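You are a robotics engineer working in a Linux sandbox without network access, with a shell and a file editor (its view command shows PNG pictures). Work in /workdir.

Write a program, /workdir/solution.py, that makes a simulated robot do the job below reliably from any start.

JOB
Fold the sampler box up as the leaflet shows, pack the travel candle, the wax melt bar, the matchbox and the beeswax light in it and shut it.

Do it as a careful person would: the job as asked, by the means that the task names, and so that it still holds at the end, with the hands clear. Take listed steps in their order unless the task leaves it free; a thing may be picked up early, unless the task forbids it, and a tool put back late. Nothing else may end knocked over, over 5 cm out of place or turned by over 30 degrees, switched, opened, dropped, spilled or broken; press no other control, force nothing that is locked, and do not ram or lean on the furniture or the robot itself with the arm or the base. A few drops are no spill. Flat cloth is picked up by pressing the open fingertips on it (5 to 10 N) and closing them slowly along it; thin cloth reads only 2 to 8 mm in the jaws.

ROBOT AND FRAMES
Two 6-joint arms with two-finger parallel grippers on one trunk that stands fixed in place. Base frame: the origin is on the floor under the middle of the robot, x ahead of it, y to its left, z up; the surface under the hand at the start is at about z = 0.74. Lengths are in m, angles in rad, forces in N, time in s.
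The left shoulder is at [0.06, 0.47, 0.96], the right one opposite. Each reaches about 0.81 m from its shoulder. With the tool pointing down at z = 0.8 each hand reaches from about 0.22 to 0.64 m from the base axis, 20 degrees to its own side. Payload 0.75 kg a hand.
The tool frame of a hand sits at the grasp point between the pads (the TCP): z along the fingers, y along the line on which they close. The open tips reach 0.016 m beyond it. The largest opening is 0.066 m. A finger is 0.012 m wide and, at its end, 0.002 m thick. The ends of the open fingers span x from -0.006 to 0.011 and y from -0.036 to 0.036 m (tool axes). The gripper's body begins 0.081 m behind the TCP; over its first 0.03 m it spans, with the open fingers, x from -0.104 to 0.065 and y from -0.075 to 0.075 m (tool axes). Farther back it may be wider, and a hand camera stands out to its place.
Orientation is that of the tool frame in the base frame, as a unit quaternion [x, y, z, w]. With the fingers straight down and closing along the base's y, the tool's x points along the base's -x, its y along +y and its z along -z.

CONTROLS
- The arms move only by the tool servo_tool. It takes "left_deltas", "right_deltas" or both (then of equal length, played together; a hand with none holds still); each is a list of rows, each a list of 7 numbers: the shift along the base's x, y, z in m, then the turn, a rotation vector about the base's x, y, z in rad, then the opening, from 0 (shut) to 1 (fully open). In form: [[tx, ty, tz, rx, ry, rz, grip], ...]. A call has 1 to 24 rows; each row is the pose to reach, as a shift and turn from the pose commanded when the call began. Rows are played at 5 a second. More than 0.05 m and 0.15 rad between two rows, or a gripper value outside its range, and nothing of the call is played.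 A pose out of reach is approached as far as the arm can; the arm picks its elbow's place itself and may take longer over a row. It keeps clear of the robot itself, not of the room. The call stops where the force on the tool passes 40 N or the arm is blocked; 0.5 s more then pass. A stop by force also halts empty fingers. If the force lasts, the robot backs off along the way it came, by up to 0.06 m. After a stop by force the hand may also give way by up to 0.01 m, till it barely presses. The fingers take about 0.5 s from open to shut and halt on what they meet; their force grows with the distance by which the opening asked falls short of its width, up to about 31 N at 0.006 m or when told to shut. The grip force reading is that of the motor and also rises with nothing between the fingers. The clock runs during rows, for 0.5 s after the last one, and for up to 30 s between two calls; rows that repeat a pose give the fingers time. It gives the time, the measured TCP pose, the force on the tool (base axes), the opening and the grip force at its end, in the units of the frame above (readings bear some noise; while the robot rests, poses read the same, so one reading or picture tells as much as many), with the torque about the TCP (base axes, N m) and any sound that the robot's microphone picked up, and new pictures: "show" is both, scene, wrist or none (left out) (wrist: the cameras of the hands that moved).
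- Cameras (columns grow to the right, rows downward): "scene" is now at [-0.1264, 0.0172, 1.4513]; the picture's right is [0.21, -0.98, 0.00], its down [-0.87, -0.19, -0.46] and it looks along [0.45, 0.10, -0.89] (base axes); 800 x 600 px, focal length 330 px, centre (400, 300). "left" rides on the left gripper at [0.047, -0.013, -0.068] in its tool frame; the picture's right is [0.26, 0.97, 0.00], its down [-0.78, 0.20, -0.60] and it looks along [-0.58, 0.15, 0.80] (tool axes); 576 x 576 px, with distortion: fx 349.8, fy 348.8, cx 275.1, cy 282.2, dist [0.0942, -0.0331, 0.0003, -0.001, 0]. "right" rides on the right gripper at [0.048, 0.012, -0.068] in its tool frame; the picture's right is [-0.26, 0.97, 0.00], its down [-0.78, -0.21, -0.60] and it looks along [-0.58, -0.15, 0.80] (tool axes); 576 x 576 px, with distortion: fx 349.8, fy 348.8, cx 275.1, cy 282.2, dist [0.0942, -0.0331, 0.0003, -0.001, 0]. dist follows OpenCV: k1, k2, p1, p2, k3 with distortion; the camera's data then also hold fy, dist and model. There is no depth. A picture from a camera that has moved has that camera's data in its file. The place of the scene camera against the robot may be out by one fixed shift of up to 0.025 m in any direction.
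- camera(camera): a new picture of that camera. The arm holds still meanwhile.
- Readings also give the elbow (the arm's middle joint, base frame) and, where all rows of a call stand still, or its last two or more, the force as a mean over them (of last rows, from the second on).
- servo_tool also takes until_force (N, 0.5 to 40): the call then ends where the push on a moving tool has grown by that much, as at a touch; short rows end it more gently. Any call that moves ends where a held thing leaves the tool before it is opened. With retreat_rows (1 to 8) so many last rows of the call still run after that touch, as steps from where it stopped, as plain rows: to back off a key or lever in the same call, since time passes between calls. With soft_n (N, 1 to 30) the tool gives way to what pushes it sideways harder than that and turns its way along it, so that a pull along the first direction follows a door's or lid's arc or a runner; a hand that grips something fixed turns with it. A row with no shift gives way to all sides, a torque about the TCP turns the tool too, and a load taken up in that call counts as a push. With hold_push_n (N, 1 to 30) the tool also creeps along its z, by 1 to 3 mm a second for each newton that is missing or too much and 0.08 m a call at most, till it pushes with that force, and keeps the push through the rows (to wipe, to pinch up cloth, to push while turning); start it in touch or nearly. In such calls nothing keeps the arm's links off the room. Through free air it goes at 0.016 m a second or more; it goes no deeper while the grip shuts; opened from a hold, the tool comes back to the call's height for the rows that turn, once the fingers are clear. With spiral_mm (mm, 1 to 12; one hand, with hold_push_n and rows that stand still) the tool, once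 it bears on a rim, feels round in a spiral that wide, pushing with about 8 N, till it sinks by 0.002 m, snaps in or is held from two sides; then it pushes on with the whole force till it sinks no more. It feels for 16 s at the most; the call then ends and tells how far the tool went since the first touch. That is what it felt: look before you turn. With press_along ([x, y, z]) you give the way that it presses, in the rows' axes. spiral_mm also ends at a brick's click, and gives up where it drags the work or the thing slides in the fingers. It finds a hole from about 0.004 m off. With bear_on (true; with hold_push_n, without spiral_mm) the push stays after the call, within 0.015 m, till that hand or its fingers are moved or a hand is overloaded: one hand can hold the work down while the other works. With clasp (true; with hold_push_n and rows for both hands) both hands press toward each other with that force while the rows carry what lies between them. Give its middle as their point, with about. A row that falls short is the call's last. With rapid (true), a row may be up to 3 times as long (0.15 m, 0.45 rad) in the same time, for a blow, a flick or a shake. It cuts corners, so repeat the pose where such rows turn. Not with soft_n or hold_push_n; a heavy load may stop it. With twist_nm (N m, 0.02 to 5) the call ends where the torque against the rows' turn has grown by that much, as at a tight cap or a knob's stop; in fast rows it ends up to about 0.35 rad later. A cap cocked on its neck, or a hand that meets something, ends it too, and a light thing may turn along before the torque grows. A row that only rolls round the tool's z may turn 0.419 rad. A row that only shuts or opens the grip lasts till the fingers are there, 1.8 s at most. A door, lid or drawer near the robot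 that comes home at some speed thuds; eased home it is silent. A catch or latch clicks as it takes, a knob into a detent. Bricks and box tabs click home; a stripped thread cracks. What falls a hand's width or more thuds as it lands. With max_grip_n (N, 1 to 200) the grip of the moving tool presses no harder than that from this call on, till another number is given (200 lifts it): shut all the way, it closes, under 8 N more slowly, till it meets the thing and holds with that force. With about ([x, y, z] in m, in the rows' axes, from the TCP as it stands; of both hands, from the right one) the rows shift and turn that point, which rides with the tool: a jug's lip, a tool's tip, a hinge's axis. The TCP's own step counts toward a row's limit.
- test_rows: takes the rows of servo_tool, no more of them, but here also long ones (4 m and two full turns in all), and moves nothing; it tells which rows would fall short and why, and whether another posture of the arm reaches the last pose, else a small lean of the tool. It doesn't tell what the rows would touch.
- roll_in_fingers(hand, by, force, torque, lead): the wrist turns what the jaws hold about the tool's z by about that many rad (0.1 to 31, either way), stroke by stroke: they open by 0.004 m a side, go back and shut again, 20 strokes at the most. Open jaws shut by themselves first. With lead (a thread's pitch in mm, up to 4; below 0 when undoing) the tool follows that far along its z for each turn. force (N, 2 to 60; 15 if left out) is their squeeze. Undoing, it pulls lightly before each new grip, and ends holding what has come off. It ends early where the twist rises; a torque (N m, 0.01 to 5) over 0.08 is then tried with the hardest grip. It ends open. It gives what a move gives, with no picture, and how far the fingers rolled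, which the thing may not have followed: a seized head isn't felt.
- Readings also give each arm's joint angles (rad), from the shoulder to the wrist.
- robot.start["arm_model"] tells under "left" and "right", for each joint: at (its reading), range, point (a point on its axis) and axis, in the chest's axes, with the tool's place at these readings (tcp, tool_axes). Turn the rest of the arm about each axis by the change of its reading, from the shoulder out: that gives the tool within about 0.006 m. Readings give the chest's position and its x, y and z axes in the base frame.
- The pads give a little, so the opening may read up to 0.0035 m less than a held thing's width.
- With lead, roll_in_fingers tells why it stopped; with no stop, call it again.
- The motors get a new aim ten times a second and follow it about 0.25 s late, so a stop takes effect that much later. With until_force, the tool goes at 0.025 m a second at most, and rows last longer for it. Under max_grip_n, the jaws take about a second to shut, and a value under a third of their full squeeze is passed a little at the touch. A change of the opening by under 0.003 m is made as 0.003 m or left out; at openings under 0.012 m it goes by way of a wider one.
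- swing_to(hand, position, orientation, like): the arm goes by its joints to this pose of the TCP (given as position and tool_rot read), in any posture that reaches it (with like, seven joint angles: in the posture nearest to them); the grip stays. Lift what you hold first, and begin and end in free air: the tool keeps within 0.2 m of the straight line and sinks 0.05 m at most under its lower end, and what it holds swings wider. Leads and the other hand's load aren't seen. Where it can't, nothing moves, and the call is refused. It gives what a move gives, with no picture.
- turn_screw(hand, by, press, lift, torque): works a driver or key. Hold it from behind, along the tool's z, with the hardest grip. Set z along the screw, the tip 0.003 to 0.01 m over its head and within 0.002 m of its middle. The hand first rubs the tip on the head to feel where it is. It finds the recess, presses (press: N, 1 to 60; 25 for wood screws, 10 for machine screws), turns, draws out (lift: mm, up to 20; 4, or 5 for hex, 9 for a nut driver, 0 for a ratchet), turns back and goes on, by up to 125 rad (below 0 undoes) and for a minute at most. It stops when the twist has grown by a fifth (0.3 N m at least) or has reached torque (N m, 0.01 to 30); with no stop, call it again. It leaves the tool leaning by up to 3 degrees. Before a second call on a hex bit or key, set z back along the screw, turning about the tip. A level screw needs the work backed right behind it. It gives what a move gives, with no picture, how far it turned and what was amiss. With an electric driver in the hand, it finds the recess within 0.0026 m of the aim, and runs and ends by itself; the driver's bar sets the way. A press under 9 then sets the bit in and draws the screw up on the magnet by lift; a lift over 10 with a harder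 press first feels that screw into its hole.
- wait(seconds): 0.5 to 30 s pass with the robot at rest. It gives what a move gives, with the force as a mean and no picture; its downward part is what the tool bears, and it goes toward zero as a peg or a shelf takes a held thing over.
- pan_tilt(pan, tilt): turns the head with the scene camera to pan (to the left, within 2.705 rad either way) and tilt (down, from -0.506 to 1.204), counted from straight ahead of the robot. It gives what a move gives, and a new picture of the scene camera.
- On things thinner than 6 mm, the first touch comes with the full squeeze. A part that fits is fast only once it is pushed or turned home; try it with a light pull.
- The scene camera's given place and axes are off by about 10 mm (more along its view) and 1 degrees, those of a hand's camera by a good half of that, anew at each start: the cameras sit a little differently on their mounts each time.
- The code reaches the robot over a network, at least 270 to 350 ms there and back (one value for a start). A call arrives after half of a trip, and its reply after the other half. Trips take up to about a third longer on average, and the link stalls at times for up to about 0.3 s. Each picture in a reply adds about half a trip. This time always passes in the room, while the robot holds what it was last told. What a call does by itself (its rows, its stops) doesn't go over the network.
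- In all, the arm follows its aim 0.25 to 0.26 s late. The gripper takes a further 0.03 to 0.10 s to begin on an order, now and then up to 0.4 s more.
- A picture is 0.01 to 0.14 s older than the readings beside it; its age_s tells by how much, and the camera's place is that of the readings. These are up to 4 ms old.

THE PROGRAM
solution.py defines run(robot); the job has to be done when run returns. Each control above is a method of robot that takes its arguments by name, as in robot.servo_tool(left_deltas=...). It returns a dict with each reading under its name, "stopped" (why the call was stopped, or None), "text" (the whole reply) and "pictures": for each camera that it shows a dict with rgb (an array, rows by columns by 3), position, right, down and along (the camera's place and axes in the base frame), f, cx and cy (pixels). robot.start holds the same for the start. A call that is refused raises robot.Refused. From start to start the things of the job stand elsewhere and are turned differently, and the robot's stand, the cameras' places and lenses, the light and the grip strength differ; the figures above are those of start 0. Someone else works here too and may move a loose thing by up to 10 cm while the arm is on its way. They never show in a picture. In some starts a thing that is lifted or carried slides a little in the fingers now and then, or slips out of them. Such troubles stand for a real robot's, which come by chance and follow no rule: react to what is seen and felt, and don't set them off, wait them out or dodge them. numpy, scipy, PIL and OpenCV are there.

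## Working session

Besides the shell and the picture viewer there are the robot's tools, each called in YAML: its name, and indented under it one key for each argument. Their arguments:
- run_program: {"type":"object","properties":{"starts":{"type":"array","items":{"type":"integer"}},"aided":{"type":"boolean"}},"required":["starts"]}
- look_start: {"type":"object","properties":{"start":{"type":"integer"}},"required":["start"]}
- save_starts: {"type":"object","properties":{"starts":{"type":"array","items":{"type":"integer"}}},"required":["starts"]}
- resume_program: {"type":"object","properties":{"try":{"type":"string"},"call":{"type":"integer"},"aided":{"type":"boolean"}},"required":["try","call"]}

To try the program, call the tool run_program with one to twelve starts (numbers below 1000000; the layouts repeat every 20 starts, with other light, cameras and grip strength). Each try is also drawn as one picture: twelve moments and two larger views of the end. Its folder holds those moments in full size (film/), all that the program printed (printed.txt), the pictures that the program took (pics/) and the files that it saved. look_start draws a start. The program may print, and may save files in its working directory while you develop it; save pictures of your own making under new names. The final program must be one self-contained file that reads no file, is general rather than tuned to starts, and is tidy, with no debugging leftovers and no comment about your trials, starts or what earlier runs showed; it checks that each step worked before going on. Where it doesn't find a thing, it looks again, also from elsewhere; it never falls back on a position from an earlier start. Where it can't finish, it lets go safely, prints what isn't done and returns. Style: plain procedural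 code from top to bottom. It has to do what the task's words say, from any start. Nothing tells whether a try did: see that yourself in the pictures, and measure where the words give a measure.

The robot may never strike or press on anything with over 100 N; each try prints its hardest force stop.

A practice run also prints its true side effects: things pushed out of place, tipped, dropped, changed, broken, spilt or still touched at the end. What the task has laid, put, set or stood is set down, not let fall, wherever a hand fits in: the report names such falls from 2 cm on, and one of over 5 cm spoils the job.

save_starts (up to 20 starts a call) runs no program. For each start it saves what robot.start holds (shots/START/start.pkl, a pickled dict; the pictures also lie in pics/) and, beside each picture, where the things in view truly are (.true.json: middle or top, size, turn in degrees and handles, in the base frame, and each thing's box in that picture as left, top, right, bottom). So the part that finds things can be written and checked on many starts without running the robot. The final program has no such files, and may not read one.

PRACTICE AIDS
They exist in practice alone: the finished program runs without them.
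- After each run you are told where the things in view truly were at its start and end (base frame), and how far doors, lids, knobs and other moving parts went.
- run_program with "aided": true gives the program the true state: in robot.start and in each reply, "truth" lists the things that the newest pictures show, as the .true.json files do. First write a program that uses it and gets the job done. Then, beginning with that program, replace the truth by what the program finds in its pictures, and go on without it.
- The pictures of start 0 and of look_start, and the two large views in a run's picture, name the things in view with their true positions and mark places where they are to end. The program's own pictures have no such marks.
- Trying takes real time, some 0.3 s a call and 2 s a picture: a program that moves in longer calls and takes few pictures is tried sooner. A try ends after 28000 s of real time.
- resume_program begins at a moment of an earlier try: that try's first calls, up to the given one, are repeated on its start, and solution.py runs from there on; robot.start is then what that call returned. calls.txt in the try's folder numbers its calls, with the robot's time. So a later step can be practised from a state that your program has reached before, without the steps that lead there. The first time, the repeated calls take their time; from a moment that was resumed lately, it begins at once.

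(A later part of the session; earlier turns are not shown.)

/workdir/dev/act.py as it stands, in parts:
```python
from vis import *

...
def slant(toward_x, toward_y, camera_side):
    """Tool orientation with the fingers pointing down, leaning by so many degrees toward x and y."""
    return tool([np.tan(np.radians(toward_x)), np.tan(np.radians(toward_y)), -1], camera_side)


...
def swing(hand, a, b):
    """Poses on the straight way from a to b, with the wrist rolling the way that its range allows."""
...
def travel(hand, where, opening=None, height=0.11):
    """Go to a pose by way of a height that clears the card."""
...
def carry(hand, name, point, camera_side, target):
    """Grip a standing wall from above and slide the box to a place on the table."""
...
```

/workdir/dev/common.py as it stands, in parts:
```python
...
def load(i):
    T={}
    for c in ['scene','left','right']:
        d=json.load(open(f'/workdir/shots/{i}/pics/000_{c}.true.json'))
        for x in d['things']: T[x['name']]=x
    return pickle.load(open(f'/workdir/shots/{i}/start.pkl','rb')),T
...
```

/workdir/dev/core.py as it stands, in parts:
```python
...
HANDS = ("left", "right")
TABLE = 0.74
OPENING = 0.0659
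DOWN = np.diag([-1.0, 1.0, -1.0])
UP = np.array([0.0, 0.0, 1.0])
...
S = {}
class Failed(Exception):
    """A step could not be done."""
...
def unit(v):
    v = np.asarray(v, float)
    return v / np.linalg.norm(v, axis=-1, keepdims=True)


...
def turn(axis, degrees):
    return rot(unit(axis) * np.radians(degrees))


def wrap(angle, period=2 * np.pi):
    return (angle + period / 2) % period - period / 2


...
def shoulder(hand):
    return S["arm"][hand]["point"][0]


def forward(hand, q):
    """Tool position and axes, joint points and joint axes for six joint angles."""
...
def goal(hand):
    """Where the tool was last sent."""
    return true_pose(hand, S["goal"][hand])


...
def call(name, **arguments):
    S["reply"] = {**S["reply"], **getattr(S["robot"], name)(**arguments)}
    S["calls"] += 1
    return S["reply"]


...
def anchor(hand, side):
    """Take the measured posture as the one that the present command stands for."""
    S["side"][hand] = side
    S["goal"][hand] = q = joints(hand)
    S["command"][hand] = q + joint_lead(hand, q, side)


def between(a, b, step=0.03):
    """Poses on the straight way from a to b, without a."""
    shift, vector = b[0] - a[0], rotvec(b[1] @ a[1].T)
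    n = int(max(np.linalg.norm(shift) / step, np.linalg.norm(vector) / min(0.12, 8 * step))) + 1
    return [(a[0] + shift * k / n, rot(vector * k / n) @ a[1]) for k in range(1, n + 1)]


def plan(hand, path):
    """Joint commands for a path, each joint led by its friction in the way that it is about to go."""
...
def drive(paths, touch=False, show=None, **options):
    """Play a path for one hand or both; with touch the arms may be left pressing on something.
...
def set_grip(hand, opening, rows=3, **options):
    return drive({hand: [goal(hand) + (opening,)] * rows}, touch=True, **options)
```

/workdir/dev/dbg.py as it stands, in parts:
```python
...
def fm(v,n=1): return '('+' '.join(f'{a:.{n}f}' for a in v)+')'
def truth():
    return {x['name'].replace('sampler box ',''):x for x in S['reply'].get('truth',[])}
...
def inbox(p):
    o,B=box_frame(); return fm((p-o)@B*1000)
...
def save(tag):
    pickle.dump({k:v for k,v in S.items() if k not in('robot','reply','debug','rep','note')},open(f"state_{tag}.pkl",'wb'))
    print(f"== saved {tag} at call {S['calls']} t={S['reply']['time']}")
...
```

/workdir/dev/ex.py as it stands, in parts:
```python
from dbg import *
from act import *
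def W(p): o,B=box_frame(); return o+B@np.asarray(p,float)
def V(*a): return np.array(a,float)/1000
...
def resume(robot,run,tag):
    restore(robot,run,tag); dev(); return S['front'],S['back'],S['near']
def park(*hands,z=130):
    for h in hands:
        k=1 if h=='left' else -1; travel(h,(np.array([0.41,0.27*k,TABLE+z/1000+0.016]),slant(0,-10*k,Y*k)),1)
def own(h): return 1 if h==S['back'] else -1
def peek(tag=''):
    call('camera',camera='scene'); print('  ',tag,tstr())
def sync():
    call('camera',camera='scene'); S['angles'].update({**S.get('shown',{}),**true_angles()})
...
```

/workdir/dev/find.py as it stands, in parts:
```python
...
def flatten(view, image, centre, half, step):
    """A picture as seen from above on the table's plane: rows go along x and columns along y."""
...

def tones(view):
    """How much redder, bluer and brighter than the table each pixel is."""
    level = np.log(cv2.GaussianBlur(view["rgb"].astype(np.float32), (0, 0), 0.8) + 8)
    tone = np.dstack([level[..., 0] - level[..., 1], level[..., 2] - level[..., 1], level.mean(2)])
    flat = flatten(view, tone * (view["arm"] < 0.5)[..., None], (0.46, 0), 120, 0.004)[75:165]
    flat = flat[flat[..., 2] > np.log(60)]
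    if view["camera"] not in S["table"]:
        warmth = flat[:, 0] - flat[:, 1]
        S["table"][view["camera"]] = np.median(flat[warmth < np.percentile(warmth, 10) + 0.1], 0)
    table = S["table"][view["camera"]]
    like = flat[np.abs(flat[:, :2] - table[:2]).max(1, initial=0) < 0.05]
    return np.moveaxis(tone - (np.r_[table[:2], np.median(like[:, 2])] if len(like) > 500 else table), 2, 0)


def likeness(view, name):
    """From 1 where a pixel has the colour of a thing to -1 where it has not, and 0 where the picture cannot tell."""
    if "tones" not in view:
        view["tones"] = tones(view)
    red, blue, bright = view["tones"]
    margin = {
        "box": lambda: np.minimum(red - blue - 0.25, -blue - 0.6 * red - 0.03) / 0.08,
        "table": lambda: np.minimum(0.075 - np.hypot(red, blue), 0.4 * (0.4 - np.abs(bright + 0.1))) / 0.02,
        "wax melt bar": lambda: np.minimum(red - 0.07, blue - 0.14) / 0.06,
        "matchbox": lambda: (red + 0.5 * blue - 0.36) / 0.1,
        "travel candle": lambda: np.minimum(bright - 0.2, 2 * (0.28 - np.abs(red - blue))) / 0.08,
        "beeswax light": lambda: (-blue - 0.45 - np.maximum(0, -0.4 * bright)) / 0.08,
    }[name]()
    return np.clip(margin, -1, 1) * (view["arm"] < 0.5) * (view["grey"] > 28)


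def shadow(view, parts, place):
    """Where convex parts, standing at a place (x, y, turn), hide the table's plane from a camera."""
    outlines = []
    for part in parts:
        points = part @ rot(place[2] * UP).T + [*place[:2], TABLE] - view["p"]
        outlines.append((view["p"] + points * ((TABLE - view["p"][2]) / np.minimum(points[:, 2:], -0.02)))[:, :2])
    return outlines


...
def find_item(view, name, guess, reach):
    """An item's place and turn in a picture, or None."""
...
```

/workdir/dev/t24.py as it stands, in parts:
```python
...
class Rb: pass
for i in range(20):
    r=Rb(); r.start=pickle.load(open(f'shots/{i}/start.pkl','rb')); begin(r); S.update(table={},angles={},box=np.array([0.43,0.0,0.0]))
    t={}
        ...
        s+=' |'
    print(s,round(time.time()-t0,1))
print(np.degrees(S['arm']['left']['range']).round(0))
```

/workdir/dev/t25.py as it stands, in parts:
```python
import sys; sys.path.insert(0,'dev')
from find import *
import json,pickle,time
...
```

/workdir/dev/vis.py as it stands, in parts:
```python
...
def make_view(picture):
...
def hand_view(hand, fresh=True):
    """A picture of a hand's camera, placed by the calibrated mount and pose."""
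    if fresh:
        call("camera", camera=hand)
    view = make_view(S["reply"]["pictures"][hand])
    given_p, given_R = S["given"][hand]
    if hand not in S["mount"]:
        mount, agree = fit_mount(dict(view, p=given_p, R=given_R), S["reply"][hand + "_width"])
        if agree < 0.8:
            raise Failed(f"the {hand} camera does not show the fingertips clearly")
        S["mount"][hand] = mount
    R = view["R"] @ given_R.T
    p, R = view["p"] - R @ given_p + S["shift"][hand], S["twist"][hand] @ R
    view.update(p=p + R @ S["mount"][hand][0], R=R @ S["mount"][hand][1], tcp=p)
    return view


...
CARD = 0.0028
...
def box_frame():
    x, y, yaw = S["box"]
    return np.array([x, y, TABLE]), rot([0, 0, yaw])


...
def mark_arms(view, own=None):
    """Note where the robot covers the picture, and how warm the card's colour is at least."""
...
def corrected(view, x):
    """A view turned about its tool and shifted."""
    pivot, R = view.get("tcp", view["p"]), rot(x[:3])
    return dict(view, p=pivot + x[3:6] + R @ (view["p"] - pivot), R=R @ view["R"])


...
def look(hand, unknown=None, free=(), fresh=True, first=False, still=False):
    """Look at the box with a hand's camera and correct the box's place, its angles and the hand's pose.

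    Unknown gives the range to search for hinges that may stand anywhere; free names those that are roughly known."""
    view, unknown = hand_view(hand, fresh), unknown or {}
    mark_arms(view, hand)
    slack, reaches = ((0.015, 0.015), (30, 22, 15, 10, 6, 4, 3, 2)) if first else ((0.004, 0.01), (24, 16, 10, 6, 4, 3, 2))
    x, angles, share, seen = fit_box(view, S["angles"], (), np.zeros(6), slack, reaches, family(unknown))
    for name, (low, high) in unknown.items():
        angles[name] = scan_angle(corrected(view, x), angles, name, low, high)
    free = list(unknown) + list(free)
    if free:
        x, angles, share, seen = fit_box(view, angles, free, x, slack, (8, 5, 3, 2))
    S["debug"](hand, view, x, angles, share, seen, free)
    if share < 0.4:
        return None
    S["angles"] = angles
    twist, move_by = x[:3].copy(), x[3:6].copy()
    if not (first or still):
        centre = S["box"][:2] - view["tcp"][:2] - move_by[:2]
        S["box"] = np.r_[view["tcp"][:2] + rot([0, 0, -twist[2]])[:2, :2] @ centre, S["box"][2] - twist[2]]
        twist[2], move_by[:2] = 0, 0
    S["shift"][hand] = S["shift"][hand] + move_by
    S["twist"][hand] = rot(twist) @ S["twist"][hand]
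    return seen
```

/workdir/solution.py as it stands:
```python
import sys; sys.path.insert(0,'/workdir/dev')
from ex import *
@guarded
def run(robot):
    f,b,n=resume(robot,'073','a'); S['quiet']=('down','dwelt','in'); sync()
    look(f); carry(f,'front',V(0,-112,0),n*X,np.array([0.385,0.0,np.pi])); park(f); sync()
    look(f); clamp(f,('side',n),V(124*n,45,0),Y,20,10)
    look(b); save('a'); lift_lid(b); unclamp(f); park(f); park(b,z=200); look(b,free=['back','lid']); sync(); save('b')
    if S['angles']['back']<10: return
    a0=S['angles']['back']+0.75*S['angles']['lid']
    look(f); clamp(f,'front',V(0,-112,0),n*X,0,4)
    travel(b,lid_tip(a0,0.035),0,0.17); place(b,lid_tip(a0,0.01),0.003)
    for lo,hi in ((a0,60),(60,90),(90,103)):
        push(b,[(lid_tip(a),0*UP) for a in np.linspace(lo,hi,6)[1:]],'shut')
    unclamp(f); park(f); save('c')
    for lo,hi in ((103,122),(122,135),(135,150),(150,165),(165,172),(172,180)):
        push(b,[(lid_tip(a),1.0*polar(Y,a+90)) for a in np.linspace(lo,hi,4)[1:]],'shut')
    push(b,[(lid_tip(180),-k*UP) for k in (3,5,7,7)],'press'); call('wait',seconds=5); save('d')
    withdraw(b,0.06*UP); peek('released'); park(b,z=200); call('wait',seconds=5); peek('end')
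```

View /workdir/pics/m.png

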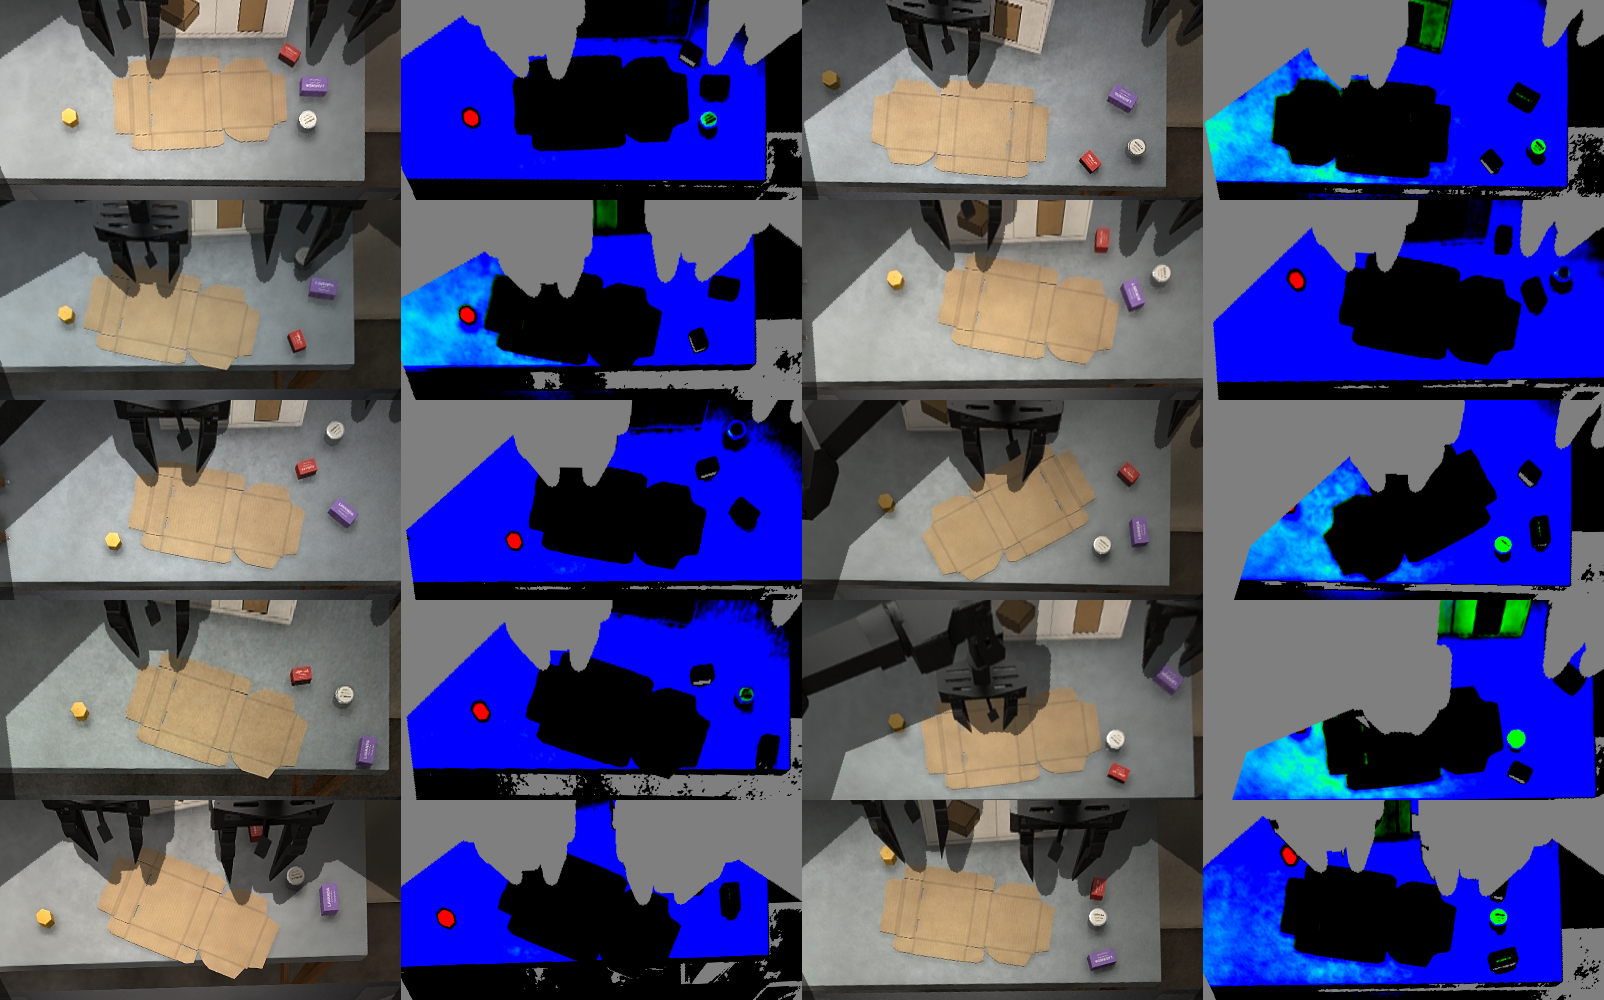

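```bash
cd /workdir; python3 - <<'EOF'
s=open('dev/find.py').read()
a=s.index('def tones'); b=s.index('def shadow')
s=s[:a]+'''def tones(view):
    """How much redder and bluer than the table each pixel is, and how much brighter than its surroundings."""
    level = np.log(cv2.GaussianBlur(view["rgb"].astype(np.float32), (0, 0), 0.8) + 8)
    red, blue, bright = level[..., 0] - level[..., 1], level[..., 2] - level[..., 1], level.mean(2)
    usable = (view["arm"] < 0.5) & (view["grey"] > 45)
    if view["camera"] not in S["table"]:
        flat = flatten(view, np.dstack([red, blue, usable]), (0.46, 0), 120, 0.004)[75:165]
        flat = flat[flat[..., 2] > 0.99]
        warmth = flat[:, 0] - flat[:, 1]
        S["table"][view["camera"]] = np.median(flat[warmth < np.percentile(warmth, 10) + 0.1, :2], 0)
    small = cv2.resize(np.dstack([bright * usable, usable]), None, fx=0.125, fy=0.125, interpolation=cv2.INTER_AREA)
    small = cv2.GaussianBlur(small, (0, 0), 0.04 * view["focal"][0] / (view["p"][2] - TABLE) / 8)
    around = cv2.resize(small[..., 0] / (small[..., 1] + 1e-4), bright.shape[::-1])
    return red - S["table"][view["camera"]][0], blue - S["table"][view["camera"]][1], bright - around


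def likeness(view, name):
    """From 1 where a pixel has the colour of a thing to -1 where it has not, and 0 where the picture cannot tell."""
    if "tones" not in view:
        view["tones"] = tones(view)
    red, blue, bright = view["tones"]
    margin = {
        "box": np.minimum(red - blue - 0.25, -blue - 0.6 * red - 0.03) / 0.08,
        "table": np.minimum(0.075 - np.hypot(red, blue), 0.4 * (0.25 - np.abs(bright + 0.05))) / 0.02,
        "wax melt bar": np.minimum(red - 0.07, blue - 0.14) / 0.06,
        "matchbox": np.minimum(red + 0.5 * np.minimum(blue, 0) - 0.3, 0.12 - blue) / 0.08,
        "travel candle": np.minimum(bright - 0.15, 2 * (0.28 - np.abs(red - blue))) / 0.08,
        "beeswax light": (-blue - 0.43 - np.maximum(0, -0.3 * bright)) / 0.06,
    }[name]
    return np.clip(margin, -1, 1) * (view["arm"] < 0.5) * (view["grey"] > 28)


'''+s[b:]
s+='''

def table_map(view):
    """Where the table is bare, as a map with 4 mm cells about a point ahead of the robot."""
    bare = (flatten(view, likeness(view, "table"), MAP_CENTRE, MAP_HALF, MAP_STEP) > 0).astype(np.uint8)
    bare = cv2.morphologyEx(cv2.morphologyEx(bare, cv2.MORPH_CLOSE, np.ones((2, 2))), cv2.MORPH_OPEN, np.ones((5, 5)))
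    return bare


MAP_CENTRE, MAP_HALF, MAP_STEP = np.array([0.5, 0.0]), 170, 0.004
'''
open('dev/find.py','w').write(s)
s=open('dev/t24.py').read()
s=s.replace("    print(s,round","""    m=table_map(v); a=flatten(v,v['rgb'],MAP_CENTRE,MAP_HALF,MAP_STEP)[...,::-1]*1.3; a[...,1]+=50*m
    for x in (0.25,0.3,0.6,0.7): a[int((x-0.5)/0.004)+170,::4]=(255,255,0)
    for y in (-0.5,-0.39,0,0.39,0.5): a[::4,int(y/0.004)+170]=(255,255,0)
    ims.append(np.clip(a[90:250][::-1,::-1],0,255).astype(np.uint8))
    print(s,round""").replace("for i in range(20):","ims=[]\nfor i in range(20):").replace("print(np.degrees(S['arm']","cv2.imwrite('pics/m.png',np.vstack([np.hstack(ims[r:r+4]) for r in range(0,20,4)]))\n#")
open('dev/t24.py','w').write(s)
EOF
python3 dev/t24.py
```

```text
 0 box 0.91  16   9  0.0 fit 0.96 | 0.87  -2  -2  -2 | 0.76   1  -3  -3 | 0.76  -2   2  -0 | 0.69   6   4 -28 | 0.4
 1 box 0.83   2  -6 -1.0 fit 0.94 | 0.88  -2  -2  -1 | 0.77   2  -4  -2 | 0.83  -1   2  -0 | 0.20 | 0.4
 2 box 0.94   9  22  0.0 fit 0.98 | 0.88  -0  -1   1 | 0.78   5   1   7 | 0.83   0   1  -0 | 0.60   1   3   8 | 0.4
 3 box 0.66 -15  34  1.0 fit 0.96 | 0.73  -4  -2  -3 | 0.82  -1  -1   2 | 0.69  -2   2   0 | 0.17 | 0.4
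 4 box 0.80   4  -8  1.0 fit 0.94 | 0.84  -1  -4   0 | 0.82   0  -2  -2 | 0.46 | 0.64   5   3 -15 | 0.4
 5 box 0.87   9  -9  1.0 fit 0.98 | 0.89  -3  -1   0 | 0.82   1  -2   1 | 0.75  -3  -1  -0 | 0.70   5   2   4 | 0.4
 6 box 0.79   2  -3  0.0 fit 0.95 | 0.86  -5  -1   0 | 0.78  -1  -2   1 | 0.84  -5   1  -0 | 0.69   6   2  -0 | 0.4
 7 box 0.68  19  16  1.0 fit 1.00 | 0.90   7  -2   0 | 0.22 | 0.49 | 0.76  -5   1 -23 | 0.4
 8 box 0.61  25 -44  1.0 fit 0.91 | 0.86   0  -1   0 | 0.47 | 0.84  -0   2  -0 | 0.63   3   2  -4 | 0.4
 9 box 0.81  17  31  0.0 fit 0.94 | 0.86   2   0  -2 | 0.89   2  -1   2 | 0.60  -2  -0   0 | 0.17 | 0.4
10 box 0.89  -4  23  1.0 fit 0.95 | 0.86  -0  -1   0 | 0.47 | 0.77  -0   0   0 | 0.52   0   2  -5 | 0.4
11 box 0.80 -13 -10 -1.0 fit 0.96 | 0.91  -1  -2   0 | 0.76   1  -3   3 | 0.84  -2   1   0 | 0.73   2   4  26 | 0.4
12 box 0.89   3  16 -1.0 fit 0.97 | 0.87   2  -3  -1 | 0.83   1  -5  -2 | 0.84   2  -2  -0 | 0.20 | 0.4
13 box 0.57  18 -26  2.0 fit 0.94 | 0.91   1  -1   0 | 0.80   5  -2   2 | 0.76   3   2   0 | 0.75   0   2  17 | 0.4
14 box 0.65  24  13  1.0 fit 0.89 | 0.87  -1  -3   0 | 0.80   0  -3  -2 | 0.85  -2   0  -0 | 0.19 | 0.4
15 box 0.75   8  -4  1.0 fit 0.85 | 0.85   3  -5  -1 | 0.82   0  -3   1 | 0.72  -1   1  -0 | 0.74   1   2  25 | 0.4
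16 box 0.87  16  -9  1.0 fit 0.97 | 0.87   0  -1   1 | 0.86   1  -1  -2 | 0.80  -1   1  -0 | 0.63   5   2 -16 | 0.4
17 box 0.82  10  -1 -1.0 fit 0.92 | 0.83   5  -1   0 | 0.84   2  -1   0 | 0.67   3   3   0 | 0.68   3   2  10 | 0.4
18 box 0.85 -18   8  0.0 fit 0.78 | 0.87  -0  -2   0 | 0.88  -1  -3  -1 | 0.85  -2   1  -0 | 0.69   3   0  25 | 0.4
19 box 0.83   9   6  0.0 fit 0.99 | 0.86   2  -1  -1 | 0.85   4  -0   1 | 0.83   2   0  -0 | 0.69  -1   3 -12 | 0.4
```

View /workdir/pics/m.png

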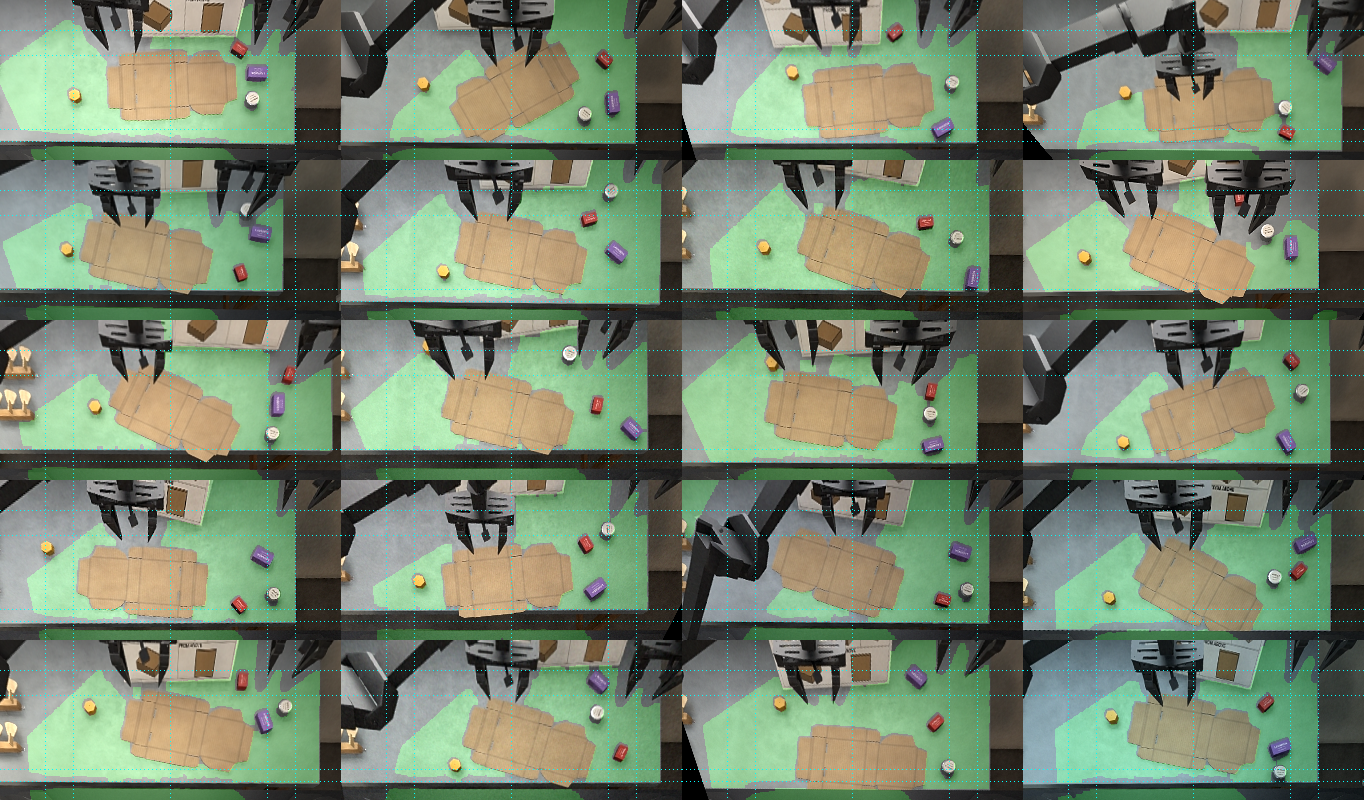

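```bash
cd /workdir; python3 - <<'EOF'
import pickle,numpy as np
s=pickle.load(open('shots/2/start.pkl','rb')); m=s['arm_model']['left']
print(np.round(m['point'],3),np.round(m['tcp'],3),np.round(m['axis'],2),m['at'])
print(s.keys()); print(s['text'][:300] if 'text' in s else '')
EOF
for r in 050 064 066; do echo "--- $r"; cat runs/${r}_start2/solution.py; done; grep -h "heard\|left the\|slid" runs/07*/printed.txt | head -5
```

```text
[[ 0.06   0.47  -0.048]
 [ 0.06   0.47   0.   ]
 [ 0.06   0.47   0.   ]
 [ 0.192  0.273  0.193]
 [ 0.3    0.112  0.242]
 [ 0.355  0.032  0.267]
 [ 0.354  0.033  0.162]] [0.353 0.035 0.067] [[ 0.    0.   -1.  ]
 [ 0.83  0.56  0.  ]
 [ 0.    0.    0.  ]
 [ 0.83  0.56  0.  ]
 [-0.54  0.8  -0.25]
 [ 0.83  0.56 -0.  ]
 [ 0.01 -0.01  1.  ]] [0.97878, 0.69132, 0.0, 0.63041, 0.00017, 1.83696, 0.97738]
dict_keys(['stopped', 'text', 'time', 'left_position', 'left_tool_rot', 'left_contact_force', 'left_moment', 'left_width', 'left_finger_force', 'left_joint angles', 'left_elbow', 'right_position', 'right_tool_rot', 'right_contact_force', 'right_moment', 'right_width', 'right_finger_force', 'right_joint angles', 'right_elbow', 'chest position', 'chest axes', 'head pan, tilt', 'pictures', 'arm_model'])
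time: 0.0
left_position: [0.3528, 0.0346, 1.0275]
left_tool_rot: [0.0, 1.0, 0.007, -0.004]
left_contact_force: [-0.3, 0.3, -0.5]
left_moment: [-0.04, 0.01, -0.01]
left_width: 0.066
left_finger_force: 0.1
left_joint angles: [0.979, 0.691, 0.0, 0.63, 0.0, 1.836, 0.977]
left_elbow: [0.192, 0.273, 1.153
--- 050
import sys; sys.path.insert(0,'/workdir/dev')
from ex import *
@guarded
def run(robot):
    f,b,n=resume(robot,'049','z'); S['quiet']=('down','in'); sync()
    s=n; name=('side',s)
    for press,dwell in ((18,4),(24,4)):
        sweep(b,name,V(136*s,25,0),slant(-8*s,-18,Y),143,press,dwell); sync(); print(press,dwell,S['angles'][name],tstr())
    park(b); let_go(); park(f); sync(); s=-n; name=('side',s)
    hold(b,V(30*n,40,2.8),lean(-80,28),10); peek('held')
    travel(f,at(V(105*s,-90,80),slant(-8*s,25,-Y)),1); look(f,free=[name]); sync()
    for press,dwell in ((22,0.5),(22,3),(22,10)):
        sweep(f,name,V(136*s,-15,0),slant(0,25,-Y),143,press,dwell); sync(); print(press,dwell,S['angles'][name],tstr())
    park(f); let_go(); park(b); sync(); print(S['angles']); save('a')
--- 064
import sys; sys.path.insert(0,'/workdir/dev')
from ex import *
@guarded
def run(robot):
    f,b,n=resume(robot,'050','a'); S['quiet']=('down','in','ear'); sync()
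    cheat_move(b,'wax melt bar',(0.365,-0.44)); park(b)
    hold(b,V(0,190,2.8),lean(-90,20),10); sync(); S['show']=None
    ears=[(e+' ear',s) for e in('front','back') for s in (n,-n)]; sides=[('side',n),('side',-n)]
    for s in (n,-n):
        tlook(f)
        swing_ear(f,('front ear',s),152); park(f)
    tlook(f); let_go(); park(b); tlook(b); save('a')
    carry(b,('side',n),V(124*n,40,0),Y,np.array([0.415,-0.025,np.pi])); park(b,f); peek('carried')
    hold(f,V(0,-160,2.8),lean(90,20),10); sync()
    for s in (n,-n):
        tlook(b)
        swing_ear(b,('back ear',s),152); park(b)
    let_go(); park(f); tlook(f); tlook(b); print(S['angles']); S['show']='wrist'; save('b')
    hold(b,V(0,35,2.8),lean(-90,30),13,0.5); tlook(f); save('c')
    pry(f,'top',V(0,-185.8,0),slant(0,8,X*n),38,squeeze=6.5); park(f); look(f,unknown={'top':(0,40)}); save('d')
--- 066
import sys; sys.path.insert(0,'/workdir/dev')
from ex import *
@guarded
def run(robot):
    f,b,n=resume(robot,'064','c'); S['quiet']=('down','dwelt','in'); A=lambda:[round(S['angles'][k]) for k in('front','top','inner')]
    edge=V(0,-185.8,0)
    for k in range(4):
        if spot('inner',edge,{})[2]<0.003: pry(f,'inner',edge,slant(0,8,X*n),dict(front=5,top=22,inner=13),12,1)
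        else: pry(f,'inner',edge,slant(0,8,X*n),dict(front=60,top=16,inner=10),0,1,5.5)
        park(f,z=150); tlook(f); print(A())
        if S['angles']['front']>15: break
    raise_front(f); park(f); tlook(f); save('a'); print(A())
    if S['angles']['front']>40: roll(f); peek(); save('b')
```

```bash
cd /workdir; python3 - <<'EOF'
s=open('dev/vis.py').read()
s=s.replace('''    view.update(p=p + R @ S["mount"][hand][0], R=R @ S["mount"][hand][1], tcp=p)
    return view''','''    view.update(p=p + R @ S["mount"][hand][0], R=R @ S["mount"][hand][1], tcp=p, camera=hand)
    mark_arms(view, hand)
    return view


def scene_view():
    call("camera", camera="scene")
    view = dict(corrected(make_view(S["reply"]["pictures"]["scene"]), S["scene"]), camera="scene")
    mark_arms(view)
    return view''').replace('''    view, unknown = hand_view(hand, fresh), unknown or {}
    mark_arms(view, hand)
''','''    view, unknown = hand_view(hand, fresh), unknown or {}
''')
open('dev/vis.py','w').write(s)
s=open('dev/act.py').read().replace('from vis import *','from find import *')
open('dev/act.py','w').write(s)
s=open('dev/ex.py').read().replace('from act import *','from items import *').replace('''def park(*hands,z=130):
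    for h in hands:
        k=1 if h=='left' else -1; travel(h,(np.array([0.41,0.27*k,TABLE+z/1000+0.016]),slant(0,-10*k,Y*k)),1)
''','').replace("def own(h): return 1 if h==S['back'] else -1\n","")
open('dev/ex.py','w').write(s)
EOF
cat > dev/items.py <<'EOF'
from act import *

# ---------------------------------------------------------------- the things to pack

# Where each thing goes: how far from the box's middle away from the robot and to its left.
SLOTS = {"wax melt bar": (0.031, -0.031), "matchbox": (-0.042, 0.033), "travel candle": (-0.042, -0.024), "beeswax light": (0.040, 0.029)}
GRASP_Z, CARRY_Z = 0.021, 0.081


def side_of(hand):
    return 1 if hand == "left" else -1


def own(hand):
    """Which way along the box's y a hand comes from."""
    return 1 if hand == S["back"] else -1


def park(*hands, height=0.146):
    for hand in hands:
        k = side_of(hand)
        travel(hand, (np.array([0.41, 0.27 * k, TABLE + height]), slant(0, -10 * k, Y * k)), 1)


def step_aside():
    """Raise both hands out of the scene camera's way."""
    paths = {}
    for hand in HANDS:
        p, R = goal(hand)
        above = (np.r_[p[:2], max(p[2], TABLE + 0.15)], R)
        paths[hand] = between((p, R), above) + swing(hand, above, (np.array([0.33, 0.44 * side_of(hand), TABLE + 0.27]), DOWN))
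    drive(paths)


def survey():
    """Look over the table with the scene camera and note where the things lie."""
    step_aside()
    view = scene_view()
    for name in ITEMS:
        place = find_item(view, name, np.r_[MAP_CENTRE, 0], 0.62)
        if place is not None:
            S["items"][name] = place
    return view


def on_map(layer, points):
    cells = np.clip(np.round((np.asarray(points)[..., :2] - MAP_CENTRE) / MAP_STEP).astype(int) + MAP_HALF, 0, 2 * MAP_HALF)
    return layer[cells[..., 0], cells[..., 1]]


def grasps(hand, name, place, upright=False):
    """Ways to take a thing, the handiest first: tool orientation, width, and the turns that it is off by."""
    centre, options = np.r_[place[:2], TABLE + GRASP_Z], []
    others = [(S["items"][other][:2], ITEMS[other]["radius"]) for other in S["items"] if other != name]
    inward = unit(np.r_[shoulder(hand)[:2] - place[:2], 0])
    for angle, width in ITEMS[name]["grips"]:
        for skew in (0, 12, -12, 24, -24) if width < 0.045 else (0,):
            for flip in (0, 180):
                level = turn(UP, np.degrees(place[2]) + angle + skew + flip - 90) @ DOWN
                tips = [centre[:2] + s * (width / 2 + 0.012) * level[:2, 1] for s in (1, -1)]
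                cost = abs(skew) / 6 + 0.4 * (1 - level[:, 0] @ inward) + 3 * (width > ITEMS[name]["grips"][0][1])
                cost += 6 * sum(np.linalg.norm(tip - other) < radius + 0.006 for tip in tips for other, radius in others)
                for tilt, sideways in [(0, 0)] if upright else [(t, s) for t in (0, 12, -12, 24, -24, 35, -35) for s in (0, 10, -10)]:
                    R = level @ turn(Y, tilt) @ turn(X, sideways)
                    if np.linalg.norm(centre - 0.2 * R[:, 2] - forward(hand, S["goal"][hand])[2][1]) < 0.59:
                        body = centre + np.array([[-0.14, 0, -0.12], [0, 0.09, -0.09], [0, -0.09, -0.09], [0.075, 0, -0.09]]) @ R.T
                        crowded = ((body[:, 0] > 0.58) & (on_map(S["room"], body) < 0.01)).sum()
                        options.append((cost + abs(tilt) / 8 + abs(sideways) / 2 + 5 * crowded, R, width, skew, sideways))
    return [option[1:] for option in sorted(options, key=lambda option: option[0])]


def choose_grasp(hand, name, place):
    """The handiest grasp that the arm reaches without straightening its wrist."""
    start, centre = goal(hand), np.r_[place[:2], TABLE + GRASP_Z]
    for grasp in grasps(hand, name, place)[:25]:
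        above = (centre + 0.1 * UP, grasp[0])
        try:
            steps = plan(hand, swing(hand, start, above) + between(above, (centre, grasp[0])))
        except Failed:
            continue
        if min(abs(step[1][4]) for step in steps) > 0.2:
            return grasp
    raise Failed(f"the {name} is out of reach")


def spy(hand, name, reach):
    """Look for a thing near where it was with a hand's camera; tells how far off it is, or None."""
    last = S["items"][name]
    place = find_item(hand_view(hand), name, last, reach)
    S["spied"](hand, name, place)
    if place is None:
        return None
    place[2] = last[2] + wrap(place[2] - last[2], np.radians(ITEMS[name]["period"])) * (ITEMS[name]["period"] > 1)
    S["items"][name] = place
    return np.linalg.norm((place - last) * [1, 1, 0.03])


def holds(hand, width):
    return abs(S["reply"][hand + "_width"] + 0.0015 - width) < 0.006


def pick(hand, name):
    """Close in on a thing by sight and grip it; returns the grasp, or None where it is not there or not held."""
    height = 0.1
    for _ in range(5):
        grasp = R, width, _, _ = choose_grasp(hand, name, S["items"][name])
        centre = np.r_[S["items"][name][:2], TABLE + GRASP_Z]
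        if height > 0.05:
            travel(hand, (centre - height * R[:, 2], R), 1)
        else:
            drive({hand: swing(hand, goal(hand), (centre - height * R[:, 2], R))})
        off = spy(hand, name, 0.14 if height > 0.05 else 0.03)
        if off is None and height > 0.05:
            return None
        if off is not None and height < 0.05 and off < 0.012:
            break
        height = 0.1 if off is None or off > 0.04 else 0.04
    else:
        return None
    centre = np.r_[S["items"][name][:2], TABLE + GRASP_Z + 0.012 * abs(R[2, 1])]
    place(hand, (centre - 0.036 * R[:, 2], R), 0.002)
    opening = min(1.0, (width + (0.012 if grasp[3] else 0.022)) / OPENING)
    drive({hand: [(centre - back * R[:, 2], R, opening) for back in (0.036, 0.024, 0.012, 0, 0)]})
    set_grip(hand, 0, 5, max_grip_n=14)
    S["rep"](hand, "gripped")
    if holds(hand, width):
        return grasp
    release(hand, 1)
    return None


def release(hand, opening):
    """Open the fingers where they are and lift them clear."""
    anchor(hand, S["side"][hand])
    p, R = goal(hand)
    drive({hand: [(p, R, opening)] * 3 + [(p + z * UP, R) for z in (0.015, 0.035, 0.06)]}, max_grip_n=200)


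def set_down(hand, p, R, width):
    """Lower a held thing till it stands, and let go of it."""
    drive({hand: between(goal(hand), (p + 0.012 * UP, R), 0.02)})
    drive({hand: [(p + z * UP, R) for z in (0.012, 0.006, 0.001, -0.002, -0.002)]}, touch=True)
    S["rep"](hand, "set")
    held = holds(hand, width)
    release(hand, min(1.0, (width + 0.009) / OPENING))
    return held


def slot(name):
    """Where the tool's point is when a thing stands in its place in the box."""
    origin, axes = box_frame()
    return origin + axes @ [-S["near"] * SLOTS[name][0], -S["near"] * SLOTS[name][1], CARD + GRASP_Z]


def is_packed(name):
    origin, axes = box_frame()
    return np.all(np.abs((S["items"][name][:2] - origin[:2]) @ axes[:2, :2]) < (0.073, 0.063))


def pack(name):
    hand = "left" if S["items"][name][1] > S["box"][1] else "right"
    grasp = pick(hand, name)
    if grasp is None:
        return False
    R = box_frame()[1] @ slant(0, 0, S["near"] * X)
    if not travel(hand, (np.r_[slot(name)[:2], TABLE + CARRY_Z], R), None, CARRY_Z) or not holds(hand, grasp[1]):
        return False
    look(hand)
    R = box_frame()[1] @ slant(0, 0, S["near"] * X)
    place(hand, (np.r_[slot(name)[:2], TABLE + CARRY_Z], R), 0.002)
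    set_down(hand, slot(name), R, grasp[1])
    S["items"][name] = np.r_[slot(name)[:2], 0]
    return spy(hand, name, 0.04) is not None and is_packed(name)
EOF
cat >> dev/ex.py <<'EOF'
def spied(hand,name,p):
    t=truth().get(name); e='?'
    if t and p is not None: e=fm((p[:2]-t['centre'][:2])*1000)+f" {np.degrees(wrap(p[2]-np.radians(t['yaw']),np.radians(ITEMS[name]['period']))):.0f}"
    print(f"#{S['calls']} spy {hand[0]} {name} {S['score']:.2f}",p is not None and fm(p[:2]*1000,0),'err',e)
def dev(): S.update(debug=debug,rep=rep,note=note,show=None,spied=spied)
EOF
sed -i "s/if k not in('robot','reply','debug','rep','note')/if k not in('robot','reply','debug','rep','note','spied')/" dev/dbg.py
cat > solution.py <<'EOF'
import sys; sys.path.insert(0,'/workdir/dev')
from ex import *
@guarded
def run(robot):
    f,b,n=resume(robot,'073','a'); S['quiet']=('down','dwelt','in'); sync()
    S.update(table={},scene=np.zeros(6),items={})
    look(f); carry(f,'front',V(0,-112,0),n*X,np.array([0.385,0.0,np.pi])); park(f); look(f)
    v=survey(); print(S['items']); S['room']=cv2.distanceTransform(table_map(v),cv2.DIST_L2,3)*0+1
    g=pick(b,'matchbox'); print(g)
    if g:
        R=turn(UP,-15)@g[0]; p=np.array([0.56,-0.36,TABLE+GRASP_Z]); travel(b,(p+0.03*UP,R),None,0.05); set_down(b,p,R,g[1]); S['items']['matchbox'][:2]=p[:2]
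    for name in SLOTS:
        if name=='beeswax light': park(b)
        print(name,pack(name))
    park(f); peek(); print({k:(inbox(np.array(truth()[k]['centre'])),truth()[k]['yaw']) for k in ITEMS if k in truth()}); save('a')
EOF
```

```text
(no output)
```

resume_program:
  try: "073_start2"
  call: 564
  aided: true

```text
start 2: the program ran to its end; ended at 1421 s after 89 calls; force stops 0; side effects: none; picture: runs/078_start2/film.png
truly, at the start (base frame, m): sampler box middle [0.409, 0.002, 0.741], turned -174.0 degrees; travel candle middle [0.472, -0.392, 0.75], turned -117.0 degrees; sampler box inside top [0.409, 0.0, 0.743], turned -174.0 degrees; wax melt bar middle [0.298, -0.356, 0.749], turned -61.0 degrees; matchbox middle [0.671, -0.171, 0.748], turned 128.0 degrees; beeswax light middle [0.515, 0.232, 0.749], turned 166.0 degrees; sampler box right side middle [0.299, -0.009, 0.741], turned to 0.0 degrees (shut 90.0, open 0.0); sampler box front wall middle [0.398, 0.108, 0.741], turned to -0.0 degrees (shut 90.0, open 0.0); sampler box right front ear middle [0.288, 0.098, 0.741], turned to -0.0 degrees (shut 90.0, open 0.0); sampler box right lid wing middle [0.33, -0.218, 0.741], turned to 0.0 degrees (shut 90.0, open 0.0); sampler box wall top middle [0.396, 0.135, 0.741], turned to -0.0 degrees (shut 90.0, open 0.0); sampler box lid middle [0.43, -0.204, 0.741], turned to 0.0 degrees (shut 90.0, open 0.0); sampler box inner wall middle [0.393, 0.163, 0.741], turned to 0.0 degrees (shut 90.0, open 0.0); sampler box right back ear middle [0.31, -0.114, 0.741], turned to 0.0 degrees (shut 90.0, open 0.0); sampler box back wall middle [0.42, -0.104, 0.741], turned to -0.0 degrees (shut 90.0, open 0.0); sampler box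 lid flap middle [0.44, -0.3, 0.741], turned to 0.0 degrees (shut 90.0, open 0.0)
truly, at the end (base frame, m): sampler box middle [0.39, 0.008, 0.741], turned -180.0 degrees; travel candle middle [0.346, -0.019, 0.753], turned -132.0 degrees; sampler box inside top [0.39, 0.007, 0.743], turned -180.0 degrees; wax melt bar middle [0.418, -0.025, 0.752], turned 1.0 degrees; matchbox middle [0.35, 0.039, 0.751], turned -179.0 degrees; beeswax light middle [0.435, 0.037, 0.752], turned -156.0 degrees; sampler box lid flap middle [0.392, -0.272, 0.761], turned to 99.0 degrees (shut 90.0, open 0.0); sampler box left lid wing middle [0.474, -0.202, 0.76], turned to 88.3 degrees (shut 90.0, open 0.0); sampler box lid middle [0.392, -0.199, 0.741], turned to -0.0 degrees (shut 90.0, open 0.0); sampler box right lid wing middle [0.309, -0.203, 0.76], turned to 87.3 degrees (shut 90.0, open 0.0); sampler box wall top middle [0.39, 0.087, 0.791], turned to 86.7 degrees (shut 90.0, open 0.0); sampler box front wall middle [0.39, 0.09, 0.766], turned to 89.4 degrees (shut 90.0, open 0.0); sampler box left front ear middle [0.446, 0.087, 0.765], turned to 89.6 degrees (shut 90.0, open 0.0); sampler box inner wall middle [0.39, 0.083, 0.767], turned to 92.5 degrees (shut 90.0, open 0.0); sampler box back wall middle [0.391, -0.098, 0.741], turned to 0.0 degrees (shut 90.0, open 0.0); sampler box right front ear middle [0.333, 0.086, 0.766], turned to 89.6 degrees (shut 90.0, open 0.0)
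truly, parts that move: sampler box right side turns from 90 (shut) to 0 (open) degrees: 0 at the start, 0 to 90.4 on the way, 90.4 at the end; sampler box front wall turns from 90 (shut) to 0 (open) degrees: -0 at the start, -0 to 89.5 on the way, 89.4 at the end; sampler box right front ear turns from 90 (shut) to 0 (open) degrees: -0 at the start, -0 to 89.6 on the way, 89.6 at the end; sampler box right lid wing turns from 90 (shut) to 0 (open) degrees: 0 at the start, 0 to 87.3 on the way, 87.3 at the end; sampler box wall top turns from 90 (shut) to 0 (open) degrees: -0 at the start, -0 to 87.3 on the way, 86.7 at the end; sampler box lid turns from 90 (shut) to 0 (open) degrees: 0 at the start, -0.1 to 0 on the way, -0 at the end; sampler box inner wall turns from 90 (shut) to 0 (open) degrees: 0 at the start, 0 to 93.2 on the way, 92.5 at the end; sampler box right back ear turns from 90 (shut) to 0 (open) degrees: 0 at the start, 0 to 79.4 on the way, 79.4 at the end
  ,  2.30383461]), 'travel candle': array([ 0.4742, -0.3672,  0.    ]), 'beeswax light': array([0.422     , 0.456     , 1.15191731])}
#578 spy r matchbox 0.77 (673 -170) err (2.4 1.2) 1
#580 spy r matchbox 0.74 (673 -168) err (2.4 3.0) -2
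#583 gripped r tip=(-285.1 173.8 6.4) miss=(-0.3 -0.1 -0.1) F=(8 3 3) w=52.4  
(array([[-0.6366007 , -0.62932039,  0.44575261],
       [-0.51550908,  0.77714596,  0.36096335],
       [-0.57357644,  0.        , -0.81915204]]), 0.053, 0, 0)
#586 set r tip=(-174.9 364.3 6.8) miss=(-3.1 -1.2 2.6) F=(6 1 7) w=52.4  
#589 spy r wax melt bar 0.80 (361 -440) err (0.4 -0.8) 0
#592 spy r wax melt bar 0.89 (360 -441) err (-1.4 -2.0) 0
#595 gripped r tip=(35.6 445.2 3.7) miss=(0.3 0.3 -0.8) F=(-1 -1 4) w=41.5  
#597 look r 0.69 rot=(-0.5 -0.0 -0.4) d=(0.7 3.8 -4.1)  TRUE  box=(391 3 1) -179
#603 set r tip=(-27.2 31.6 4.6) miss=(0.8 0.6 -1.2) F=(-2 -1 1) w=41.5  
#605 spy r wax melt bar 0.81 (418 -30) err (-0.0 -1.0) -2
wax melt bar True
#607 spy r matchbox 0.91 (560 -362) err (-2.0 -0.8) 1
#609 spy r matchbox 0.88 (560 -360) err (-2.0 1.0) 1
#612 gripped r tip=(-161.8 364.8 4.8) miss=(0.5 0.5 -0.4) F=(0 -1 4) w=35.4  
#614 look r 0.90 rot=(0.4 0.3 0.6) d=(-0.6 -2.1 0.9)  TRUE  box=(391 3 0) -179
#617 set r tip=(43.7 -33.5 8.7) miss=(-1.3 -0.4 2.9) F=(-3 -6 13) w=35.4  
#619 spy r matchbox 0.88 (350 38) err (0.4 -0.3) 0
matchbox True
#621 spy r travel candle 0.84 (472 -392) err (0.4 0.2) -0
#623 spy r travel candle 0.81 (472 -392) err (0.4 0.2) -0
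#626 gripped r tip=(-75.8 400.6 6.2) miss=(1.1 0.5 -0.9) F=(-1 -0 5) w=52.0  
#628 look r 0.95 rot=(-0.8 -0.4 0.4) d=(-0.3 -1.7 -0.5)  TRUE  box=(391 6 0) -180
#631 set r tip=(46.5 25.6 8.9) miss=(1.6 1.5 3.2) F=(4 5 8) w=52.0  
#633 spy r travel candle 0.70 (349 -22) err (2.4 -1.8) -0
travel candle True
#636 spy l beeswax light 0.86 (418 418) err (-0.6 -2.4) 8
#638 spy l beeswax light 0.86 (417 419) err (-1.8 -1.2) -4
#644 gripped l tip=(-22.8 -414.8 3.2) miss=(1.3 -0.3 -1.1) F=(1 0 3) w=40.1  
#646 look l 0.67 rot=(-0.1 0.2 1.0) d=(-3.5 -1.1 0.8)  TRUE  box=(391 6 0) -180
#649 set l tip=(-37.2 -29.6 8.0) miss=(-0.1 -0.5 2.2) F=(1 -2 7) w=40.1  
#651 spy l beeswax light 0.82 (437 37) err (2.3 0.1) 0
beeswax light True
    TRUE  box=(390 8 0) -180
{'wax melt bar': ('(-25.4 31.6 12.0)', 1.0), 'matchbox': ('(43.7 -31.2 11.0)', -179.0), 'travel candle': ('(46.7 26.8 13.0)', -132.0), 'beeswax light': ('(-41.3 -30.7 12.0)', -156.0)}
== saved a at call 653 t=1419.8
== saved z at call 653 t=1419.8
```

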